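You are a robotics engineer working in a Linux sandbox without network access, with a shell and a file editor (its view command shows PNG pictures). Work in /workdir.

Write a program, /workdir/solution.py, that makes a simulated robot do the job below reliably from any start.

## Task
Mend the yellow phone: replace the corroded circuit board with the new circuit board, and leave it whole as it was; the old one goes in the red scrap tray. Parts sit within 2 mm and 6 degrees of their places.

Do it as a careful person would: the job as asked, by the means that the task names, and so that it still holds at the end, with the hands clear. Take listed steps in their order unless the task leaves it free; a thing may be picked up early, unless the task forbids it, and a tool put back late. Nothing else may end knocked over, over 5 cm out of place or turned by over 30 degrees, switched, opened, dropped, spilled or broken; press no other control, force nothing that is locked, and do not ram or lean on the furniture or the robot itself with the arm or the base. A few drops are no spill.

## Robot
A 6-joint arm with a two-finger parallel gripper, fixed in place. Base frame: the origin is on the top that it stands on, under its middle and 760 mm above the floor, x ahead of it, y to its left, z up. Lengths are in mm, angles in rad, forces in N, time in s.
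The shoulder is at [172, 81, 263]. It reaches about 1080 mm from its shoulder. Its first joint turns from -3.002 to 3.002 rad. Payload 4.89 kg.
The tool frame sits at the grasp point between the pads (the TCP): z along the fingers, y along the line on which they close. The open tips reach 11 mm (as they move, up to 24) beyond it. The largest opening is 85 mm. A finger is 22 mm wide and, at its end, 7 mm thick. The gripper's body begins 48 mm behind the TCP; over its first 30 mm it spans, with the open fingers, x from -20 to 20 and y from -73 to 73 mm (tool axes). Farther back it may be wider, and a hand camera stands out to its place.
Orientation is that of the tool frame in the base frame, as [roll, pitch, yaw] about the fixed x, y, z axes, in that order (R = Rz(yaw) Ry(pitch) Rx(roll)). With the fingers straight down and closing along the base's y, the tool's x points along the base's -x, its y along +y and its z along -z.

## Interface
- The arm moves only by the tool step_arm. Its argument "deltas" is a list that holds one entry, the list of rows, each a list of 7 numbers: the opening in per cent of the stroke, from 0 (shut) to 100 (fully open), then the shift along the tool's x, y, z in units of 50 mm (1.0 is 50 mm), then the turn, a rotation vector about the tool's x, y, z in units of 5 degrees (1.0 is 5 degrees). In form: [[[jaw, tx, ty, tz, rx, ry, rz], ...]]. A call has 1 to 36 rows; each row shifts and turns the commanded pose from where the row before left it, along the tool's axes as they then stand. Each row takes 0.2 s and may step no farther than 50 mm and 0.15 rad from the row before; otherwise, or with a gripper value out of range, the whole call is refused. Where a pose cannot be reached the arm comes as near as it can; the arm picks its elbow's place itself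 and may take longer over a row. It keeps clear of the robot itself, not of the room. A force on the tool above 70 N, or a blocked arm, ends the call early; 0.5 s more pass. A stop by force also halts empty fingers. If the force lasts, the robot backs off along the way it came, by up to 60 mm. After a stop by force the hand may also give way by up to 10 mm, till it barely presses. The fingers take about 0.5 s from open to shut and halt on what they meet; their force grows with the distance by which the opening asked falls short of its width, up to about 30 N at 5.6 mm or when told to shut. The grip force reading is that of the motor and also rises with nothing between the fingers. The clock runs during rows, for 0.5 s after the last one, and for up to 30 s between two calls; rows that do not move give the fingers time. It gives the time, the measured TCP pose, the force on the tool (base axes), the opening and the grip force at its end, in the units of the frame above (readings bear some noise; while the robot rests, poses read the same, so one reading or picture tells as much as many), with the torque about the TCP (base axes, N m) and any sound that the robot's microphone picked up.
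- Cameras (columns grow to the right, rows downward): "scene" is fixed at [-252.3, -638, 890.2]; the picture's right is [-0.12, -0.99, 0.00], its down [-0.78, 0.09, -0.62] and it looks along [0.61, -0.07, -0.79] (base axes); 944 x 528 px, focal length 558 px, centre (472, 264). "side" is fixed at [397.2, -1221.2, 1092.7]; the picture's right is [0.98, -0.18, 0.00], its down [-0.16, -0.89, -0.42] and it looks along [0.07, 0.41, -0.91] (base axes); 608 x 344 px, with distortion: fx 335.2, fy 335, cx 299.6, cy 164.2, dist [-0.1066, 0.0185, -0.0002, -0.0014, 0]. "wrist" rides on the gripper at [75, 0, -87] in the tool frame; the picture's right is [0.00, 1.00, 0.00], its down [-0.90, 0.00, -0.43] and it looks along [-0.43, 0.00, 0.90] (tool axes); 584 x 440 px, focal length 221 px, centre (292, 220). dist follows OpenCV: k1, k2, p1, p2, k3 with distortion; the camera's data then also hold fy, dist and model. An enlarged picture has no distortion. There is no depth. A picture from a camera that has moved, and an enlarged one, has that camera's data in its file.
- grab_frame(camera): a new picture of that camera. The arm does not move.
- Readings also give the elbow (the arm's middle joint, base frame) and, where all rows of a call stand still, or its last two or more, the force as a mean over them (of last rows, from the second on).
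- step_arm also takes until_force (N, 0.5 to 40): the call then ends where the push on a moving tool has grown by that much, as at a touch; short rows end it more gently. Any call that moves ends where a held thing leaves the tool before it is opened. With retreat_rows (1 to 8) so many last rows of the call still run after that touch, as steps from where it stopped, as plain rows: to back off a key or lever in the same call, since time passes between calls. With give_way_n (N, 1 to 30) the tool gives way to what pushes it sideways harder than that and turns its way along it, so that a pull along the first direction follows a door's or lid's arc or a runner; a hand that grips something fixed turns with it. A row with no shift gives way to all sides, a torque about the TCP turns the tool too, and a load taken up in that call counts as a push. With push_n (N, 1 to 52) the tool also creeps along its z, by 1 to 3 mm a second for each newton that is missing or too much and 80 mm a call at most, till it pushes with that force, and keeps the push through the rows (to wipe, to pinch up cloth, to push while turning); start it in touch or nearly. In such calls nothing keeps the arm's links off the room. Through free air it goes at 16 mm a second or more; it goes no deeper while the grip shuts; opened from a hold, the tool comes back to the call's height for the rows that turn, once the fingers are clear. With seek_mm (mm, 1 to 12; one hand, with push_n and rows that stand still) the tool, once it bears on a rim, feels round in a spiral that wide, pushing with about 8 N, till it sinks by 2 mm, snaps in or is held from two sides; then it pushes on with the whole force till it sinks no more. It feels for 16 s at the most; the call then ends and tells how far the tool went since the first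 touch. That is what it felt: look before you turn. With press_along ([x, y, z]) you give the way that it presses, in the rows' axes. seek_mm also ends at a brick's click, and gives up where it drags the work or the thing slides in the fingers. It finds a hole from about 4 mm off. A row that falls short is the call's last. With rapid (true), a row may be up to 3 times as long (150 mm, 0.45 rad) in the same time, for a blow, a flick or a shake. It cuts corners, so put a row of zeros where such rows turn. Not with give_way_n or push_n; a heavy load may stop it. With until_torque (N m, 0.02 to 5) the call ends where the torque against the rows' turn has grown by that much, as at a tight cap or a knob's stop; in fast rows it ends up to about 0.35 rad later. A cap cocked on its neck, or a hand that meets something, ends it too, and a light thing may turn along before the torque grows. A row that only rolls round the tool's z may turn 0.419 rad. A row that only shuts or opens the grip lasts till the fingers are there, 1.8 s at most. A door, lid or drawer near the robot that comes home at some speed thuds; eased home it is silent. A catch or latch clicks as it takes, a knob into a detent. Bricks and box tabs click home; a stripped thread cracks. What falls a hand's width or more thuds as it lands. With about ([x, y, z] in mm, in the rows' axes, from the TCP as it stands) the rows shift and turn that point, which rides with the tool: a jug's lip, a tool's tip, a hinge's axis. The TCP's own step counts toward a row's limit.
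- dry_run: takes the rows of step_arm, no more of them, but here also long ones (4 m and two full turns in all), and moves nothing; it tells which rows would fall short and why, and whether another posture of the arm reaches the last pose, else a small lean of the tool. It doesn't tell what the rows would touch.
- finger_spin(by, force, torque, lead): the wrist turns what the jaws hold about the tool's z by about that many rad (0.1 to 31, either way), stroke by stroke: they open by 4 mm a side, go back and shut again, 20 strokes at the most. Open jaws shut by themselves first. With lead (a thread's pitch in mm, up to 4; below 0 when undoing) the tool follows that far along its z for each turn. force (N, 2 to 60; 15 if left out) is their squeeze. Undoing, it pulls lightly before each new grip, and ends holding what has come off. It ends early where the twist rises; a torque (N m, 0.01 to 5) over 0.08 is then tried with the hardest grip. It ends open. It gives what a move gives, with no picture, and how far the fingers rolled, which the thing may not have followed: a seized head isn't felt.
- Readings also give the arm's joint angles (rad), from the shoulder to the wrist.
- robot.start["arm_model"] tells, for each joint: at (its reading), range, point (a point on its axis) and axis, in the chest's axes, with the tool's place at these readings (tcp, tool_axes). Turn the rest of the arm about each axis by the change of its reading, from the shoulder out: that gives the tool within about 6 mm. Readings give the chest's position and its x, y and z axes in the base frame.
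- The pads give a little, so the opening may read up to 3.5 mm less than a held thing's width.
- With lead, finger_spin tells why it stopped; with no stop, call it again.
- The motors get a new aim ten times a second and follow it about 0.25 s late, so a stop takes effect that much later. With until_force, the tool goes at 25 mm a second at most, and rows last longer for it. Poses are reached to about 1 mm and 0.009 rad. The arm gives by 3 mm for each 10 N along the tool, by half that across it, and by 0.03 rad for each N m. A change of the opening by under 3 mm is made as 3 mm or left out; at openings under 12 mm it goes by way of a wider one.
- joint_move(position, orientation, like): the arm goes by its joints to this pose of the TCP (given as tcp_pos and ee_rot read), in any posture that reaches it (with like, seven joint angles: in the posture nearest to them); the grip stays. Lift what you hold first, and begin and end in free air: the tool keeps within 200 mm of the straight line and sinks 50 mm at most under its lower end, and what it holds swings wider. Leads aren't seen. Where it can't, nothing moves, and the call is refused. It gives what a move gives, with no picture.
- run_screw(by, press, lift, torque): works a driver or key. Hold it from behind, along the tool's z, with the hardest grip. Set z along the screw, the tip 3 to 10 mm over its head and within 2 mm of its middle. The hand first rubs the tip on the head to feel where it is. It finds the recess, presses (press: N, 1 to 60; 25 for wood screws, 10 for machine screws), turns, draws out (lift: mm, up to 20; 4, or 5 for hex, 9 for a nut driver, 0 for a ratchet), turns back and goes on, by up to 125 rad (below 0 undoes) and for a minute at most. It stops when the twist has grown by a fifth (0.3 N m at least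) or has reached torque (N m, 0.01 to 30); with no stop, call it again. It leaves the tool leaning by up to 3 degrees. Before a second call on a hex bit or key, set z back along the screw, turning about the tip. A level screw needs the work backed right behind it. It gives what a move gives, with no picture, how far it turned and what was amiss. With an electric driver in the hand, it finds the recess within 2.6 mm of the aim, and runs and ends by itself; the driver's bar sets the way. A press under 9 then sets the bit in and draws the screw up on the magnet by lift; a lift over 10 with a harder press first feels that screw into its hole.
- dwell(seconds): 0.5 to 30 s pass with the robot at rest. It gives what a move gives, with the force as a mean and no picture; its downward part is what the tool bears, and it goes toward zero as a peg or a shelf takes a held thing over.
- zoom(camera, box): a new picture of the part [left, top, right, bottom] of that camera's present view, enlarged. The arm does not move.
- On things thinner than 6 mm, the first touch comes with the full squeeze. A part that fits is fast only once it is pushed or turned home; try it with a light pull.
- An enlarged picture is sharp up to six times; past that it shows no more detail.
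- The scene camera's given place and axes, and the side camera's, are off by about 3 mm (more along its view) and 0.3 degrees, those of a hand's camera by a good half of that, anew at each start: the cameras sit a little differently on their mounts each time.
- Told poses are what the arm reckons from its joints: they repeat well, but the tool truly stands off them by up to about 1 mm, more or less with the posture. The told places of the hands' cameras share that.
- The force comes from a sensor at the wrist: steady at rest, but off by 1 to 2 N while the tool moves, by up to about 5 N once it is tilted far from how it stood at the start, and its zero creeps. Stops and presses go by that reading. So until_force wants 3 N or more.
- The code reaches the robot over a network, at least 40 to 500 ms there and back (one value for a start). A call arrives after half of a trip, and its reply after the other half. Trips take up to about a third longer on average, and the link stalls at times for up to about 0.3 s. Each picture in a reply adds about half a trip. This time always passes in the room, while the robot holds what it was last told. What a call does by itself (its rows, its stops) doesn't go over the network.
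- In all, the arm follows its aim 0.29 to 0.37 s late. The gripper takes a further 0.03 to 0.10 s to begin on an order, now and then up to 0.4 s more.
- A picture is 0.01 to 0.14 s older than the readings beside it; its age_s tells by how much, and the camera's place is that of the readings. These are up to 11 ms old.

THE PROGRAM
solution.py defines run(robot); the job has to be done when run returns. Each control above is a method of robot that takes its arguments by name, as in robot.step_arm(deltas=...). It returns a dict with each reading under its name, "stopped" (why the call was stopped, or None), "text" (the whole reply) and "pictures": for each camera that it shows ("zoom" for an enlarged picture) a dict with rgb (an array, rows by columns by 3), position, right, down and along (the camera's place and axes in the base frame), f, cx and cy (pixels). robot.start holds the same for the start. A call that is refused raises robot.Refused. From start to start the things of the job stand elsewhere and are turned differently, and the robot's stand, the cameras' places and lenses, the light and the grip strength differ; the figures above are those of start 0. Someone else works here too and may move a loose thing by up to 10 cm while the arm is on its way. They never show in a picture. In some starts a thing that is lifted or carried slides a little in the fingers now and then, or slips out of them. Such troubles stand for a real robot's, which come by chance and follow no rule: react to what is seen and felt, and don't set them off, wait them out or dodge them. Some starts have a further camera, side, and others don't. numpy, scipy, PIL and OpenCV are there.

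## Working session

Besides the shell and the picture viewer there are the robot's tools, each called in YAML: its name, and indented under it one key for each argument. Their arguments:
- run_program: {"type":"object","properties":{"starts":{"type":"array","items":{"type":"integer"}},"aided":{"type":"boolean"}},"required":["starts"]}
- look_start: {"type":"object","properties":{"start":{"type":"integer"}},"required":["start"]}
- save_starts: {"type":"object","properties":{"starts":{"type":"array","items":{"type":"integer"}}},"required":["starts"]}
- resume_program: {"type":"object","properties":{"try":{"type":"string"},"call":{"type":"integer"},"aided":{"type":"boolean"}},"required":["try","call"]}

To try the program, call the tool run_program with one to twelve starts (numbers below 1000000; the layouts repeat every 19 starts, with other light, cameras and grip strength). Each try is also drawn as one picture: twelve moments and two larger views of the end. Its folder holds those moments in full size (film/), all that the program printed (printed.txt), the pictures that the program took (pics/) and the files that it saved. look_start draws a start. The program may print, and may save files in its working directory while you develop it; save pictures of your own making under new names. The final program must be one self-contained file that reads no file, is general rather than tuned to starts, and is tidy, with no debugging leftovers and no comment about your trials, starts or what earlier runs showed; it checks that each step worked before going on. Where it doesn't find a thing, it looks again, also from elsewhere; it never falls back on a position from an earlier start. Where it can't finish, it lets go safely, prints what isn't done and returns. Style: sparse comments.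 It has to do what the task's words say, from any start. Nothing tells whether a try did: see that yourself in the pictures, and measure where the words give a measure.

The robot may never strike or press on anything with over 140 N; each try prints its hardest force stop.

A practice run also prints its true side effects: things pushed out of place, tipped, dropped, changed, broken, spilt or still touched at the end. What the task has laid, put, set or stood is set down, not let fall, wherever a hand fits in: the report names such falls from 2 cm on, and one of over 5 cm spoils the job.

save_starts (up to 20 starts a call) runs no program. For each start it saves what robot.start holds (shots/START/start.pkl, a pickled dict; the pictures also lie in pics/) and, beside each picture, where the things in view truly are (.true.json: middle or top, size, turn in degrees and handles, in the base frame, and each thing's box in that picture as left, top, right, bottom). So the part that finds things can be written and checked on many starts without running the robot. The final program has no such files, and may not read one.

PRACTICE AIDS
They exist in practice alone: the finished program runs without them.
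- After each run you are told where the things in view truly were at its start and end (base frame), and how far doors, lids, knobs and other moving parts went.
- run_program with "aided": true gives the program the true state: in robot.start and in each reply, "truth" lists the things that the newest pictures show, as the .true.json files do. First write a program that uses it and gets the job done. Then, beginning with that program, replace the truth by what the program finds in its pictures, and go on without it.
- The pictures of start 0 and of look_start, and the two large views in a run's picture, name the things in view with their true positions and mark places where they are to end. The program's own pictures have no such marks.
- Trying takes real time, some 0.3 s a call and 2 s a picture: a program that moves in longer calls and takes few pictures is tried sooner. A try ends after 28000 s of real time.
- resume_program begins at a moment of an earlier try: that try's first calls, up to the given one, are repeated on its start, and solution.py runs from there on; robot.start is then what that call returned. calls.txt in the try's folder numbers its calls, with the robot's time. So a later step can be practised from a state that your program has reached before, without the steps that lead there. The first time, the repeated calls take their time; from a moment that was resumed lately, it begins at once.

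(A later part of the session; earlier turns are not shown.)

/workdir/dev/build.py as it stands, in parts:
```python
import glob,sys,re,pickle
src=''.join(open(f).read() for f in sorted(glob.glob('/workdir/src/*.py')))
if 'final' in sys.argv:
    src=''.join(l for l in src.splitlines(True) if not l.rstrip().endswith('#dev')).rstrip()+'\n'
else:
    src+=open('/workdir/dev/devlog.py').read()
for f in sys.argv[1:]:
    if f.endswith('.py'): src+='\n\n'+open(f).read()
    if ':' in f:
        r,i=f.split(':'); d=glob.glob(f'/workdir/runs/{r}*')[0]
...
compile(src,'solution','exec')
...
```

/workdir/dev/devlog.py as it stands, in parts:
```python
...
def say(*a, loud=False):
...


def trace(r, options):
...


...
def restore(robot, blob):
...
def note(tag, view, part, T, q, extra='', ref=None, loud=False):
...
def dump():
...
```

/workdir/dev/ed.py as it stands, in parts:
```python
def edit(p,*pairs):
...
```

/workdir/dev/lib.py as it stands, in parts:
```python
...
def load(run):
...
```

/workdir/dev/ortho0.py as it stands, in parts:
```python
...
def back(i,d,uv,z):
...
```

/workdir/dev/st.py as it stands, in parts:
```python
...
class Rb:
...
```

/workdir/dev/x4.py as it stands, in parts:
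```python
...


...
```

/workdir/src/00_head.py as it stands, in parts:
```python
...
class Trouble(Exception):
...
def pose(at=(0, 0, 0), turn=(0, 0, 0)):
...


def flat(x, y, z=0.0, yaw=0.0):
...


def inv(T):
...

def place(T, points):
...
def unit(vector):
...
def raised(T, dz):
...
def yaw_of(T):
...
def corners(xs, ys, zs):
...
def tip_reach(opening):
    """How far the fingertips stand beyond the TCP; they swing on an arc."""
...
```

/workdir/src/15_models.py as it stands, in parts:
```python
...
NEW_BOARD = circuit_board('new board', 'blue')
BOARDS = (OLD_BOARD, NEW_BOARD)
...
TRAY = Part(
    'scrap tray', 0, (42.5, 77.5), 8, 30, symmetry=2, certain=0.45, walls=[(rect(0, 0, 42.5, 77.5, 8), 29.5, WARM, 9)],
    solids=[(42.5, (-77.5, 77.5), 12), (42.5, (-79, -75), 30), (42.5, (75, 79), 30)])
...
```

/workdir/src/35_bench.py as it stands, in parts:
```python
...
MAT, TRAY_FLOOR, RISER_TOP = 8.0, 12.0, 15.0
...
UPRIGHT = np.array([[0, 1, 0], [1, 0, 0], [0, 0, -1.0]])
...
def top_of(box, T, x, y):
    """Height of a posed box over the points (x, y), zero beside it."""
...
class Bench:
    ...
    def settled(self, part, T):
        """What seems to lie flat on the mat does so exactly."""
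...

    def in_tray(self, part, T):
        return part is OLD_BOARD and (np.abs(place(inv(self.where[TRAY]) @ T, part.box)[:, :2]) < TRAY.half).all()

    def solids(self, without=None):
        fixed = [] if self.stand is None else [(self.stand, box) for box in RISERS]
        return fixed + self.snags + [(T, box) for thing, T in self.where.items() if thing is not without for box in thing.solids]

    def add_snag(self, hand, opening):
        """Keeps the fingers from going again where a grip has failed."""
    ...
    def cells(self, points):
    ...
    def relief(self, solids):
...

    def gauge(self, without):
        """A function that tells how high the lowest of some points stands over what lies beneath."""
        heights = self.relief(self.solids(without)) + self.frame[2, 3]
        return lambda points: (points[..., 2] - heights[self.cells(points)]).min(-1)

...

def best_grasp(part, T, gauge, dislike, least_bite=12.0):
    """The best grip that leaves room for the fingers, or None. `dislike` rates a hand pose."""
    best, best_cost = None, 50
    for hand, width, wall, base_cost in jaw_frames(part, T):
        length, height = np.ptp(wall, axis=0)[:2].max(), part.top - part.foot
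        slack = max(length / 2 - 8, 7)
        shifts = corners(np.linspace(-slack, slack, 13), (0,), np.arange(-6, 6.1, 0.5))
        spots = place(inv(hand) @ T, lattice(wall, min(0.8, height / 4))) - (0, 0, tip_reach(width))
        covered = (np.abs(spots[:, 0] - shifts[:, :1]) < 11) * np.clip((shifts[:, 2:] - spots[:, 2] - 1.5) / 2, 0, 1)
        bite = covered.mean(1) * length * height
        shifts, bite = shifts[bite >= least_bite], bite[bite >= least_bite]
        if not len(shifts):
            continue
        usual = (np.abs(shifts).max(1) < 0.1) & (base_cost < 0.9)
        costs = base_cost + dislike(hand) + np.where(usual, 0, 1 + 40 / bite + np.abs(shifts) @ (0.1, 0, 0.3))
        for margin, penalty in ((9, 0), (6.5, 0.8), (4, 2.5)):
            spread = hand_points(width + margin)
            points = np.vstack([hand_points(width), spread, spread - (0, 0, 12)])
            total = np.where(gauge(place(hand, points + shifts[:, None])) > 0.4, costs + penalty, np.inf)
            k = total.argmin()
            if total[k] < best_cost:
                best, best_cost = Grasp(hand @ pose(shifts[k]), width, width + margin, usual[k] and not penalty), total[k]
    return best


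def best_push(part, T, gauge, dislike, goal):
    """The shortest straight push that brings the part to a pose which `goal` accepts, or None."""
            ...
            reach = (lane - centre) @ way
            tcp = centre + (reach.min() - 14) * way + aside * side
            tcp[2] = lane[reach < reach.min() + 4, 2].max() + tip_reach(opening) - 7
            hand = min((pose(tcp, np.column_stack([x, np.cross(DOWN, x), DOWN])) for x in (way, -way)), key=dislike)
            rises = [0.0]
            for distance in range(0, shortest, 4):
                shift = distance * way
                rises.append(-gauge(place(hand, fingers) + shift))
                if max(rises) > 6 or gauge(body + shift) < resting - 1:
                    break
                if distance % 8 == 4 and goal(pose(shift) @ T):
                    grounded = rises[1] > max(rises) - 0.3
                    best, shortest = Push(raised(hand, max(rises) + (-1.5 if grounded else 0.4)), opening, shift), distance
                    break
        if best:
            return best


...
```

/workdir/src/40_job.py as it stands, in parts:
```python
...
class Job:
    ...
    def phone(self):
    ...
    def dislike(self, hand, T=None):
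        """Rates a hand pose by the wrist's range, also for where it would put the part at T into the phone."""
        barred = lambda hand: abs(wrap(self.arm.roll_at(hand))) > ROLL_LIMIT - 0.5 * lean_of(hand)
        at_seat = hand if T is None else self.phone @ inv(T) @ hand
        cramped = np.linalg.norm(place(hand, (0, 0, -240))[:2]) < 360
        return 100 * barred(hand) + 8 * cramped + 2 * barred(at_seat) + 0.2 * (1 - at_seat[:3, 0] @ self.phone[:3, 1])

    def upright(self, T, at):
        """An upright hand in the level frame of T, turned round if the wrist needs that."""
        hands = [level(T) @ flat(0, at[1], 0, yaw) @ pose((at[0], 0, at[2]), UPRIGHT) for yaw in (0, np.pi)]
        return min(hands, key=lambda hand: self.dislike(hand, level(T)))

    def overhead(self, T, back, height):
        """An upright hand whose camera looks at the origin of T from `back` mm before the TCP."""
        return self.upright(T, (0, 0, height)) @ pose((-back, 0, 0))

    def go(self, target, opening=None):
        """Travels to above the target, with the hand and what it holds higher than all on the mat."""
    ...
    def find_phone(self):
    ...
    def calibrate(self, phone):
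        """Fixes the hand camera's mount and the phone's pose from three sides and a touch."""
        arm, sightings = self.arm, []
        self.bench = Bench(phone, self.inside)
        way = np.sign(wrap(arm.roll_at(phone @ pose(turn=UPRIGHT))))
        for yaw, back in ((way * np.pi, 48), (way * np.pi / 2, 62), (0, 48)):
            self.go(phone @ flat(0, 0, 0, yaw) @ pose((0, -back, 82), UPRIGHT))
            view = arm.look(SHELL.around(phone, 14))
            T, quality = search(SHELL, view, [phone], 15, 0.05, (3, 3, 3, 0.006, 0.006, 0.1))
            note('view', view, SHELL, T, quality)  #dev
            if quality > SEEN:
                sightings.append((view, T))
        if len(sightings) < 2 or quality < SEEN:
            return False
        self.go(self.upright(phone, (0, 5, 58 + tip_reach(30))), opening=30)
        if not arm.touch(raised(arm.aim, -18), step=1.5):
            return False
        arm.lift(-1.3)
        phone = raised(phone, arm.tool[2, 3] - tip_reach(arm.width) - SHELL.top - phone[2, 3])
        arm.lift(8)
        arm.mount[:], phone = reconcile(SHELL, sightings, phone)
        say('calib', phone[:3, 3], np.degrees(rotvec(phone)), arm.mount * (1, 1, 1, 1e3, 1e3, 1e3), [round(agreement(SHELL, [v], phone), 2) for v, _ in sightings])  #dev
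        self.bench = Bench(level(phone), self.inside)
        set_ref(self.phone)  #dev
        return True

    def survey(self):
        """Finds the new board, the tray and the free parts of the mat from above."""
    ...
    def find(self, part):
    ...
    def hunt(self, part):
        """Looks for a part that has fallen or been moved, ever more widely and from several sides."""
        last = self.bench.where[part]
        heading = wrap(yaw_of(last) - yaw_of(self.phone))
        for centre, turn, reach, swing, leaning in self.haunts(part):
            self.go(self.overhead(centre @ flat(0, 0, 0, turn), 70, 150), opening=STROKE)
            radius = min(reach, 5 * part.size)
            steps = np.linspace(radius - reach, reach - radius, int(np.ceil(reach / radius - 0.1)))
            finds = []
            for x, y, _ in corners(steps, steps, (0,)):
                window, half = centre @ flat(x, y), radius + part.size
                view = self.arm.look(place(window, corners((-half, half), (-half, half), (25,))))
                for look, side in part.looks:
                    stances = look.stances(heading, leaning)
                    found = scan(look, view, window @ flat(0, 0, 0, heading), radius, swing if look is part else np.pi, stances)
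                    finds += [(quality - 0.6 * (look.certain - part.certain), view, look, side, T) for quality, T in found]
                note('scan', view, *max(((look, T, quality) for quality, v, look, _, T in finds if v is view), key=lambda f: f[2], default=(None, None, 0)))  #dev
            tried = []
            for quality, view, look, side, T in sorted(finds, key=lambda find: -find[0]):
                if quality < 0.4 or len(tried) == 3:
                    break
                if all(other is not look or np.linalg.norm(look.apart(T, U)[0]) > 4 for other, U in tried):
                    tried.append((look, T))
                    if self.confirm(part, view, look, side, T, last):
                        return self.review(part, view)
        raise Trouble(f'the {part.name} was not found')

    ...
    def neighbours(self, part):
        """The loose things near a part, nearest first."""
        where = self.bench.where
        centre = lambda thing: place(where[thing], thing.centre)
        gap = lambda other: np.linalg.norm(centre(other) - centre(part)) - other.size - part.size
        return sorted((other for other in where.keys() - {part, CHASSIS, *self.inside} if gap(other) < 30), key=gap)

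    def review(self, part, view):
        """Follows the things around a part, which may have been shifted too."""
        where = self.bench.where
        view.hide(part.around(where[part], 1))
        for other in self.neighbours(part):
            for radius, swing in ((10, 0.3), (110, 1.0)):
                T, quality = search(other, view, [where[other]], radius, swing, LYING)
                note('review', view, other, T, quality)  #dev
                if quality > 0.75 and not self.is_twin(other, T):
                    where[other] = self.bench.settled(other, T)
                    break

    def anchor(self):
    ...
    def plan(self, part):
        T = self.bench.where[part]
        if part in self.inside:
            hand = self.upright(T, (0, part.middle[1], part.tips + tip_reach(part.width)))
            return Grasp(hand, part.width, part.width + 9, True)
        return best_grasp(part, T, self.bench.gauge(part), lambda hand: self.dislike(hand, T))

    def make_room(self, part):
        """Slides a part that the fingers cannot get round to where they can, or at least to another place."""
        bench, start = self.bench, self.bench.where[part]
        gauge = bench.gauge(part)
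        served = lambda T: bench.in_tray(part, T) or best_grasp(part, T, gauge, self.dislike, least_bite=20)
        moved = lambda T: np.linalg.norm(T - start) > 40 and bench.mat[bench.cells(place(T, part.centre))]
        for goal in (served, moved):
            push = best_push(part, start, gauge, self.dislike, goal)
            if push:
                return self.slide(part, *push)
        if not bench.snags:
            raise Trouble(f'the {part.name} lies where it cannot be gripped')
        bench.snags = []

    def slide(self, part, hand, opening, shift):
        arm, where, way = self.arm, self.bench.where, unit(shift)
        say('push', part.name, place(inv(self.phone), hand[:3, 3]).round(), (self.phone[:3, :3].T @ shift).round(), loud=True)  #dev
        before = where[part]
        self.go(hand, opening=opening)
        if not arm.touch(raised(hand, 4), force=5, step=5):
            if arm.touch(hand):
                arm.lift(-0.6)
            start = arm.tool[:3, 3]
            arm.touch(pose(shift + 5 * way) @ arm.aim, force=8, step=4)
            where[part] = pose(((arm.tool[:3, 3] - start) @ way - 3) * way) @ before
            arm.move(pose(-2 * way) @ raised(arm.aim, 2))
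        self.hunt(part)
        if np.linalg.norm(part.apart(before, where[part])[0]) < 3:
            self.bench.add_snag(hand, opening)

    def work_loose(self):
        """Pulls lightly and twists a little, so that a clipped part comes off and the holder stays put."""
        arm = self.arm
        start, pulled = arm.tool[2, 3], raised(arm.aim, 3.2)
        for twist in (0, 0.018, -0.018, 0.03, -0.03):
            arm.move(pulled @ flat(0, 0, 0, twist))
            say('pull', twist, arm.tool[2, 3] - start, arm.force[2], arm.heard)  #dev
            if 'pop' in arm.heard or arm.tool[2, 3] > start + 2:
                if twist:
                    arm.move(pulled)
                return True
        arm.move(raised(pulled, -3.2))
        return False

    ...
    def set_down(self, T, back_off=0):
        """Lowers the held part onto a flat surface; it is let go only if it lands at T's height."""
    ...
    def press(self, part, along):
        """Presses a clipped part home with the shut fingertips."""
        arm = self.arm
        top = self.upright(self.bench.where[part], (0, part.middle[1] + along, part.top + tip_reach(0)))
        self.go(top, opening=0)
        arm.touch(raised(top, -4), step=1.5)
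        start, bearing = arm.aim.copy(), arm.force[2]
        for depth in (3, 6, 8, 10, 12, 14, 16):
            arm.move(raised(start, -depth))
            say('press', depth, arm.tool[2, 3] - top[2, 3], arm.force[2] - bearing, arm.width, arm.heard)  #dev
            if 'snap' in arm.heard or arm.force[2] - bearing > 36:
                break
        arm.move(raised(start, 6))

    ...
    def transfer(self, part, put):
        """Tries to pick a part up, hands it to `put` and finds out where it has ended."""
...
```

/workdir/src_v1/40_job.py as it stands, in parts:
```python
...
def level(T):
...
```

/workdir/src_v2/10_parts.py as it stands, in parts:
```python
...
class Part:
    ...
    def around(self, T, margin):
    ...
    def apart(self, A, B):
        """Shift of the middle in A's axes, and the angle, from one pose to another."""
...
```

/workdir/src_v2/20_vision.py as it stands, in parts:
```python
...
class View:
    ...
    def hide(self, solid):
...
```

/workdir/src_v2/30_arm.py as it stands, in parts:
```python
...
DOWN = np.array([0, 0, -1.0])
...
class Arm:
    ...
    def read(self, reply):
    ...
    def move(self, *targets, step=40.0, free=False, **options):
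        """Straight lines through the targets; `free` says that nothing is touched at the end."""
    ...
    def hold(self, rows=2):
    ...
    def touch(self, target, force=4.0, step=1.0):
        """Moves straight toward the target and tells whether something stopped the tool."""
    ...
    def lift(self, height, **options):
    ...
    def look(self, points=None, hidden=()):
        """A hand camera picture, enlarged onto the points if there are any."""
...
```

```bash
cd /workdir && cat > dev/x5.py <<'EOF'
def run(robot):
    job = Job(robot); arm = job.arm
    try:
        job.find_phone(); job.survey(); b = job.bench; part = NEW_BOARD
        while not job.transfer(part, lambda p: job.set_down(job.phone @ flat(100, -10, MAT - p.foot))): pass
        for h, force, opening, step in ((0.15, 8, 14, 4), (0.5, 8, 14, 4), (0.9, 8, 14, 4), (-0.5, 16, 14, 4), (0.15, 8, 0, 4), (0.5, 8, 0, 4), (-0.5, 8, 14, 1.5), (0.3, 8, 30, 4), (0.15, 16, 14, 4), (0.5, 16, 14, 4)):
            T = b.where[part]
            s = 1 if place(inv(job.phone) @ T, part.centre)[1] < 10 else -1
            way = s * T[:3, 1]; way[2] = 0
            tcp = place(T, part.centre) - 75 * way; tcp[2] = job.phone[2, 3] + MAT + tip_reach(opening)
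            hand = min((pose(tcp, np.column_stack([x, np.cross(DOWN, x), DOWN])) for x in (way, -way)), key=job.dislike)
            job.go(hand, opening=opening)
            arm.touch(raised(hand, 3), force=5, step=5); arm.hold(3); f0 = arm.force[2]
            arm.touch(raised(hand, -4)); arm.lift(-1); arm.hold(3)
            z0 = arm.tool[2, 3] + (arm.force[2] - f0) * 0.0
            za, fa, aim = arm.tool[2, 3], arm.force[2] - f0, arm.aim[2, 3]
            arm.lift(0.3 * fa + h); arm.hold(3)
            zb, fb = arm.tool[2, 3], arm.force[2] - f0
            start = arm.tool[:3, 3]
            st = arm.touch(pose(45 * way) @ arm.aim, force=force, step=step)
            went = (arm.tool[:3, 3] - start) @ way; fe = arm.force.copy(); ze = arm.tool[2, 3]
            b.where[part] = pose((went - 4.5) * way) @ T
            arm.move(pose(-2 * way) @ raised(arm.aim, 2))
            job.find(part)
            print(f'h {h} F {force} o {opening} step {step}: ground {za - tcp[2]:.2f} aim {aim - tcp[2]:.2f} f {fa:.1f}; then {zb - za:.2f} f {fb:.1f}; stop {st} went {went:.1f} z {ze - za:.2f} F {fe @ way:.1f} {fe[2] - f0:.1f}; board {part.apart(T, b.where[part])[0][:2]}')
    except Trouble as t:
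        print('Stopped', t); note('end', job.arm.look(), None, None, 0)
    finally:
        dump()
EOF
sed -i 's/if short: say(.SHORT., drift\[:3, 3\], rotvec(drift), self.text, loud=True)/if short: say("SHORT", drift[:3, 3], rotvec(drift), [l[:110] for l in self.text.splitlines() if "reach" in l], loud=True)/' src/30_arm.py; python dev/build.py dev/x5.py
```

```text
1602 lines
```

run_program:
  starts: [2,6]

```text
start 2: the program ran to its end; ended at 228 s after 159 calls; force stops 0; side effects: none; picture: runs/034_start2/film.png
truly, at the start (base frame, mm): new circuit board middle [357.0, -385.0, 17.0], turned 135.0 degrees; phone shell middle [502.0, -530.0, 43.0], turned 135.0 degrees; red scrap tray top [643.0, -672.0, 12.0], turned 135.0 degrees; temperature dial middle [42.0, -414.0, 30.0], turned to 0.0 degrees (shut 0.0, open 120.0); warming plate switch middle [9.0, -394.0, 31.0], turned to -12.0 degrees (shut -12.0, open 12.0); warming plate middle [-28.0, -509.0, 35.0], turned 137.0 degrees; screw dish middle [184.0, -417.0, 7.0], turned 135.0 degrees; battery clip middle [-116.0, -339.0, 53.0], turned to -0.0 degrees (shut 0.0, open 100.0); battery charger middle [-92.0, -318.0, 27.0], turned 132.0 degrees; charger switch middle [-57.0, -246.0, 23.0], turned to -12.0 degrees (shut -12.0, open 12.0)
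truly, at the end (base frame, mm): new circuit board middle [556.0, -623.0, 10.0], turned 135.0 degrees; phone shell middle [502.0, -530.0, 43.0], turned 135.0 degrees; red scrap tray top [643.0, -672.0, 12.0], turned 135.0 degrees; scrap tray middle [643.0, -672.0, 19.0], turned 135.0 degrees; phone holder middle [502.0, -530.0, 26.0], turned 135.0 degrees; blue repair mat middle [509.0, -523.0, 8.0], turned 135.0 degrees; opening strip middle [452.0, -918.0, 12.0], turned 140.0 degrees; tweezer leg middle [480.0, -959.0, 16.0], turned to -0.0 degrees (shut 0.0, open 3.0); tweezers middle [474.0, -966.0, 12.0], turned 119.0 degrees; bit wallet middle [285.0, -844.0, 18.0], turned 132.0 degrees; speaker module middle [613.0, -982.0, 18.0], turned 135.0 degrees; wallet flap middle [217.0, -767.0, 13.0], turned to 0.0 degrees (shut 178.0, open 0.0); pointed spudger middle [436.0, -974.0, 15.0], turned 144.0 degrees; dust brush middle [415.0, -983.0, 15.0], turned 143.0 degrees; phone leaflet middle [795.0, -953.0, 133.0], turned 139.0 degrees; opened phone middle [568.0, -1027.0, 16.0], turned 135.0 degrees
truly, parts that move: temperature dial turns from 0 (shut) to 120 (open) degrees: 0 at the start, 0 to 0 on the way, 0 at the end; warming plate switch turns from -12 (shut) to 12 (open) degrees: -12 at the start, -12 to -12 on the way, -12 at the end; battery clip turns from 0 (shut) to 100 (open) degrees: -0 at the start, -0 to -0 on the way, -0 at the end; charger switch turns from -12 (shut) to 12 (open) degrees: -12 at the start, -12 to -12 on the way, -12 at the end; wallet flap turns from 178 (shut) to 0 (open) degrees: 0 at the start, 0 to 0 on the way, 0 at the end; tweezer leg turns from 0 (shut) to 3 (open) degrees: -0 at the start, -0 to -0 on the way, -0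 at the end
h 0.15 F 8 o 14 step 4: ground 0.23 aim -0.77 f 2.7; then 0.00 f 0.6; stop False went 44.1 z -0.10 F -1.6 1.0; board [ 0.48 39.27]
h 0.5 F 8 o 14 step 4: ground 0.23 aim -0.77 f 2.5; then 0.00 f 0.3; stop False went 45.1 z 0.20 F -0.1 -0.4; board [  0.63 -39.73]
h 0.9 F 8 o 14 step 4: ground 0.13 aim -0.77 f 2.0; then 0.10 f -0.3; stop False went 45.2 z 1.10 F -1.6 -0.3; board [ 0.33 40.31]
h -0.5 F 16 o 14 step 4: ground 0.13 aim -0.77 f 2.3; then 0.00 f 2.3; stop False went 44.3 z 0.00 F -2.3 2.8; board [  0.02 -39.61]
h 0.15 F 8 o 0 step 4: ground 0.07 aim -0.93 f 2.5; then 0.00 f 0.3; stop False went 44.9 z 0.00 F 0.1 -1.1; board [-0.03 39.97]
h 0.5 F 8 o 0 step 4: ground -0.03 aim -1.03 f 3.3; then 0.10 f 1.1; stop False went 46.1 z 0.30 F 0.0 0.2; board [  0.01 -40.92]
h -0.5 F 8 o 14 step 1.5: ground 0.23 aim -0.77 f 2.3; then 0.00 f 2.4; stop True went 29.8 z -0.10 F -0.3 0.3; board [ 0.15 25.35]
h 0.3 F 8 o 30 step 4: ground 0.30 aim -0.60 f 2.0; then 0.10 f -0.2; stop False went 43.8 z 0.00 F -0.0 -0.5; board [ -0.29 -40.69]
h 0.15 F 16 o 14 step 4: ground 0.33 aim -0.67 f 2.0; then 0.00 f -0.2; stop False went 44.8 z 0.10 F -1.1 0.2; board [ 0.37 39.13]
h 0.5 F 16 o 14 step 4: ground 0.03 aim -0.87 f 2.4; then 0.10 f 0.2; stop False went 45.7 z 0.20 F 0.1 0.8; board [  1.04 -41.63]

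start 6: the program ran to its end; ended at 232 s after 159 calls; force stops 0; side effects: none; picture: runs/034_start6/film.png
truly, at the start (base frame, mm): new circuit board middle [425.0, -20.0, 17.0], turned 180.0 degrees; phone shell middle [630.0, -20.0, 43.0], turned 180.0 degrees; red scrap tray top [830.0, -20.0, 12.0], turned 180.0 degrees; phone holder middle [630.0, -20.0, 26.0], turned 180.0 degrees; blue repair mat middle [630.0, -10.0, 8.0], turned 180.0 degrees
truly, at the end (base frame, mm): new circuit board middle [732.0, 31.0, 10.0], turned -179.0 degrees; phone shell middle [630.0, -20.0, 43.0], turned -180.0 degrees; red scrap tray top [830.0, -20.0, 12.0], turned -180.0 degrees; phone holder middle [630.0, -20.0, 26.0], turned -180.0 degrees; scrap tray middle [830.0, -20.0, 19.0], turned -180.0 degrees; blue repair mat middle [630.0, -10.0, 8.0], turned -180.0 degrees; opening strip middle [869.0, -329.0, 12.0], turned -175.0 degrees; star bit middle [659.0, -362.0, 16.0], turned 177.0 degrees; tweezer leg middle [918.0, -339.0, 16.0], turned to -0.0 degrees (shut 0.0, open 3.0); tweezers middle [918.0, -348.0, 12.0], turned 164.0 degrees; speaker module middle [1028.0, -261.0, 18.0], turned -180.0 degrees; bit wallet middle [698.0, -395.0, 18.0], turned 177.0 degrees; phone leaflet middle [1161.0, -58.0, 133.0], turned 175.0 degrees; wallet flap middle [595.0, -389.0, 13.0], turned to 0.0 degrees (shut 178.0, open 0.0); pointed spudger middle [897.0, -380.0, 15.0], turned -171.0 degrees; cross bit middle [683.0, -407.0, 16.0], turned 177.0 degrees
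truly, parts that move: wallet flap turns from 178 (shut) to 0 (open) degrees: 0 at the start, 0 to 0 on the way, 0 at the end; tweezer leg turns from 0 (shut) to 3 (open) degrees: -0 at the start, -0 to -0 on the way, -0 at the end; temperature dial turns from 0 (shut) to 120 (open) degrees: 0 at the start, 0 to 0 on the way, 0 at the end
h 0.15 F 8 o 14 step 4: ground 0.40 aim -0.60 f 2.9; then 0.00 f 0.7; stop False went 46.0 z 0.10 F -1.4 0.8; board [ 0.11 41.28]
h 0.5 F 8 o 14 step 4: ground 0.40 aim -0.60 f 2.4; then 0.10 f 0.3; stop True went 27.0 z 0.10 F 0.7 -0.1; board [  0.66 -25.2 ]
h 0.9 F 8 o 14 step 4: ground 0.20 aim -0.80 f 3.1; then 1.20 f 0.2; stop False went 45.1 z 1.80 F -2.5 2.6; board [-0.11 35.9 ]
h -0.5 F 16 o 14 step 4: ground 0.30 aim -0.70 f 2.4; then 0.00 f 2.4; stop False went 45.2 z 0.10 F -3.2 3.7; board [  1.43 -40.19]
h 0.15 F 8 o 0 step 4: ground 0.44 aim -0.46 f 2.5; then 0.10 f 0.2; stop False went 45.9 z -0.10 F -0.1 -0.6; board [ 0.34 40.24]
h 0.5 F 8 o 0 step 4: ground 0.14 aim -0.76 f 2.4; then 0.10 f 0.1; stop False went 45.9 z 0.70 F -0.5 -0.7; board [  0.41 -40.63]
h -0.5 F 8 o 14 step 1.5: ground 0.50 aim -0.50 f 2.7; then 0.00 f 2.7; stop True went 13.5 z -0.10 F -0.6 -0.4; board [-0.07  9.19]
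h 0.3 F 8 o 30 step 4: ground 0.57 aim -0.43 f 2.5; then 0.00 f 0.3; stop False went 45.1 z -0.10 F -1.0 0.1; board [  0.76 -40.94]
h 0.15 F 16 o 14 step 4: ground 0.50 aim -0.50 f 2.6; then 0.10 f 0.4; stop False went 45.3 z 0.30 F -0.5 0.2; board [ 0.35 39.79]
h 0.5 F 16 o 14 step 4: ground 0.50 aim -0.50 f 2.8; then 0.00 f 0.4; stop False went 45.4 z 0.00 F -0.4 -0.1; board [ 0.19 39.88]
```

```bash
cd /workdir && cat > /tmp/e5.py <<'EOF'
exec(open('dev/ed.py').read())
edit('src/35_bench.py',
'''    def solids(self, without=None):''','''    def solids(self, *without):''',
'''if thing is not without for box''','''if thing not in without for box''',
'''    def gauge(self, without):''','''    def gauge(self, *without):''',
'''self.relief(self.solids(without)) + self.frame''','''self.relief(self.solids(*without)) + self.frame''',
'''    def in_tray(self, part, T):''','''    def on_mat(self, part, T):
        """Whether the part's middle is well inside the mat's edges."""
        return self.mat[self.cells(place(T, part.centre) + corners((-9, 9), (-9, 9), (0,)))].all()

    def in_tray(self, part, T):''',
'''def best_grasp(part, T, gauge, dislike, least_bite=12.0):
    """The best grip that leaves room for the fingers, or None. `dislike` rates a hand pose."""
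    best, best_cost = None, 50
''','''def best_grasp(part, T, gauge, dislike, spare=0.0):
    """The best grip that leaves room for the fingers, or None. `dislike` rates a hand pose."""
    best, best_cost = None, 50
    least_bite = spare + (24 if part in BOARDS else 12)
''',
'''        shifts, bite = shifts[bite >= least_bite], bite[bite >= least_bite]
        if not len(shifts):
            continue
        usual = (np.abs(shifts).max(1) < 0.1) & (base_cost < 0.9)
''','''        usual = (np.abs(shifts).max(1) < 0.1) & (base_cost < 0.9)
        firm = (bite >= least_bite) | (usual & (not spare))
        if not firm.any():
            continue
        shifts, bite, usual = shifts[firm], bite[firm], usual[firm]
''',
'''                if max(rises) > 6 or gauge(body + shift) < resting - 1:
''','''                if max(rises) > 6 or gauge(body + shift) < resting - 1 or dislike(pose(shift) @ hand) > 50:
''')
s=open('src/40_job.py').read()
a=s.index('    def make_room'); b=s.index('    def work_loose')
s=s[:a]+'''    def make_room(self, part):
        """Takes away what keeps the fingers from a part, or else slides the part to a better place."""
        bench, start = self.bench, self.bench.where[part]
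        x, y, _ = place(start, part.body).T
        for other in self.neighbours(part):
            movable = other not in (TRAY, *BOARDS) and np.mean(top_of(other.box, bench.where[other], x, y) > 0) < 0.03
            if movable and best_grasp(part, start, bench.gauge(part, other), self.dislike) and (part in BOARDS or self.plan(other)):
                say('clear away', other.name, loud=True)  #dev
                self.transfer(other, self.park)
                return
        gauge = bench.gauge(part)
        served = lambda T: bench.in_tray(part, T) or (bench.on_mat(part, T) and best_grasp(part, T, gauge, self.dislike, 6))
        moved = lambda T: bench.on_mat(part, T) and np.linalg.norm(T - start) > 30
        for goal in (served, moved):
            push = best_push(part, start, gauge, self.dislike, goal)
            if push:
                return self.slide(part, *push)
        if not bench.snags:
            raise Trouble(f'the {part.name} lies where it cannot be gripped')
        bench.snags = []

    def slide(self, part, hand, opening, shift):
        arm, where, way = self.arm, self.bench.where, unit(shift)
        say('push', part.name, place(inv(self.phone), hand[:3, 3]).round(), (self.phone[:3, :3].T @ shift).round(), loud=True)  #dev
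        before = where[part]
        self.go(hand, opening=opening)
        if not arm.touch(raised(hand, 4), force=5, step=5):
            if arm.touch(hand):
                arm.lift(0.5)
            start, end = arm.tool[:3, 3], pose(shift + 5 * way) @ arm.aim
            for jolt in range(3):
                if not arm.touch(end, force=10, step=4):
                    break
            where[part] = pose(((arm.tool[:3, 3] - start) @ way - 3) * way) @ before
            arm.move(pose(-2 * way) @ raised(arm.aim, 2))
        self.hunt(part)
        if np.linalg.norm(part.apart(before, where[part])[0]) < 3:
            self.bench.add_snag(hand, opening)

'''+s[b:]
open('src/40_job.py','w').write(s)
edit('src/40_job.py',
'''        cramped = np.linalg.norm(place(hand, (0, 0, -240))[:2]) < 360
        return 100 * barred(hand) + 8 * cramped +''','''        wrist = np.linalg.norm(place(hand, (0, 0, -240))[:2])
        return 100 * barred(hand) + 60 * (wrist < 308) + 8 * (wrist < 360) +''',
'''    def upright(self, T, at):
        """An upright hand in the level frame of T, turned round if the wrist needs that."""
        hands = [level(T) @ flat(0, at[1], 0, yaw) @ pose((at[0], 0, at[2]), UPRIGHT) for yaw in (0, np.pi)]
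''','''    def upright(self, T, y, z, back=0):
        """An upright hand at (0, y, z) in the level frame of T, turned round if the arm needs that, and set back."""
        hands = [level(T) @ flat(0, y, 0, yaw) @ pose((0, -back, z), UPRIGHT) for yaw in (0, np.pi)]
''',
'''    def overhead(self, T, back, height):
        """An upright hand whose camera looks at the origin of T from `back` mm before the TCP."""
        return self.upright(T, (0, 0, height)) @ pose((-back, 0, 0))
''','''    def overhead(self, T, back, height):
        """An upright hand whose camera looks at the origin of T from `back` mm before the TCP."""
        return self.upright(T, 0, height, back)
''',
'''self.upright(phone, (0, 5, 58 + tip_reach(30)))''','''self.upright(phone, 5, 58 + tip_reach(30))''',
'''self.upright(T, (0, part.middle[1], part.tips + tip_reach(part.width)))''','''self.upright(T, part.middle[1], part.tips + tip_reach(part.width))''',
'''self.upright(self.bench.where[part], (0, part.middle[1] + along, part.top + tip_reach(0)))''','''self.upright(self.bench.where[part], part.middle[1] + along, part.top + tip_reach(0))''',
'''return self.review(part, view)''','''return self.review(part)''',
'''    def review(self, part, view):
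        """Follows the things around a part, which may have been shifted too."""
        where = self.bench.where
        view.hide(part.around(where[part], 1))
''','''    def review(self, part):
        """Follows the things around a part, which may have been shifted too."""
        where = self.bench.where
        centre = flat(*place(where[part], part.centre)[:2], self.phone[2, 3], yaw_of(self.phone))
        self.go(self.overhead(centre, 70, 150))
        view = self.arm.look(place(centre, corners((-140, 140), (-120, 120), (25,))), [part.around(where[part], 1)])
''',
'''                    where[other] = self.bench.settled(other, T)
                    break
''','''                    if np.linalg.norm(other.apart(where[other], T)[0]) > 4:
                        self.bench.snags = []
                    where[other] = self.bench.settled(other, T)
                    break
''',
'''if gap(other) < 30)''','''if gap(other) < 50)''')
EOF
python /tmp/e5.py; python dev/build.py dev/x4.py; grep "^##" runs/033_start10/trace.txt | grep -A12 "blocked new" | cut -c1-140 | head -14; cat > /tmp/t9.py <<'EOF'
exec(open('/workdir/dev/st.py').read())
for run in ('033_start2','033_start6','033_start10','033_start14'):
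    L=load(run+'/'); tr=open(f'/workdir/runs/{run}/trace.txt').read().splitlines()
    import re
    n=None; armed=False
    for l in tr:
        m=re.match(r'## \d+ c\d+ \[(\d+)\]',l)
        if m: n=int(m.group(1))
        if 'INJECT' in l or ('blocked new' in l and '10' in run[-2:]): armed=True
        if armed and (' push ' in l or ' grasp ' in l):
            armed=False
            e=L[n+1] if n+1<len(L) else L[n]; job=restore(Rb(),e['state']); job.bench.snags=[]
            job.transfer=lambda o,p: None
            print(run[4:],n,end=' '); plan(job,NEW_BOARD)
EOF
python /tmp/t9.py | cut -c1-120
```

```text
1620 lines
## 182 c108 blocked new board [-0.23  0.23 -7.04]
## 185 c111 [25] scan new board [-204.6    0.3   16.9] r[ 0.3 -0.   0. ] 0.98 
## 189 c113 [26] hunt new board [-204.8    0.2   16.7] r[ 0.5 -0.1 -0. ] 0.96 0.96 gap 0.1
## 189 c113 FOUND new board [-205.    0.   17.] [ 1. -0. -0.]
## 189 c113 [27] review shell  0.00 
## 189 c113 [28] review shell [-141.5    4.1   22.5] r[-0.1 -0.1 -0.5] 0.93 
## 189 c113 push new board [-205.   73.   39.] [ -0. -28.   0.]
## 203 c121 [29] scan new board [-205.1  -11.9   16.5] r[ 7.1 -0.2  0. ] 0.99 
## 207 c123 [30] hunt new board [-205.2  -12.    16.4] r[6.8 0.2 0. ] 0.96 0.96 gap -0.3
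## 207 c123 FOUND new board [-205.  -12.   16.] [7. 0. 0.]
## 207 c123 [31] review shell [-141.8    3.3   22.3] r[-0.   0.  -0.3] 0.93 
## 207 c123 push new board [-205.   61.   41.] [  0. -36.   0.]
## 222 c131 [32] scan new board [-205.2  -49.2   14.1] r[ 4.4 -0.2  0. ] 0.99 
start2 29 new board [-139.73  -78.29   21.06] rot [  0.2 -26.4   0.1]
  grasp [  0.   -44.    56.36] [-0.  0.  0.] 60.0 False
   0.1 s
start2 72 new board [128.21   3.44  15.34] rot [-0.2 11.6  3.6]
  push [123.42  76.29  37.93] 14 [  5.33 -83.83   0.  ]
   1.4 s
start6 29 new board [-67.88  -9.04  20.52] rot [ 0.3 24.7 -0. ]
  push [-68.12  64.    44.53] 14 [ -0.09 -68.     0.  ]
   1.0 s
start10 28 new board [-204.82  -10.46   16.73] rot [ 0.5 -0.1 -0. ]
0 clear away shell
   0.1 s
start10 43 new board [-113.88  -30.15   23.65] rot [ 0.2 -0.1 -2.1]
  grasp [  0.   -44.    56.36] [-0.  0. -0.] 60.0 False
   0.1 s
start14 29 new board [-53.53  -9.89  24.03] rot [-0.1  0.1  0.2]
  push [-53.76  63.11  42.53] 14 [  0.14 -44.     0.  ]
   0.8 s
start14 87 new board [39.33  9.41 27.8 ] rot [ 0.  45.1  0.2]
  push [38.51 82.44 60.63] 14 [  0.13 -36.     0.  ]
   7.3 s
start14 127 new board [-62.39 -61.52  24.38] rot [ 0.3  0.1 -0.2]
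  grasp [ -0.   -22.    56.86] [-0. -0.  0.] 60.0 False
   0.0 s
start14 145 new board [132.08 -78.68  15.01] rot [-0.6 11.2  0.4]
  grasp [  0.   -44.    56.36] [-0. -0. -0.] 60.0 False
   0.0 s
start14 175 new board [-146.56   -5.13   19.53] rot [  0.5 -20.5  -1.8]
  push [-144.18   67.91   44.53] 14 [ -2.18 -75.97   0.  ]
   1.1 s
```

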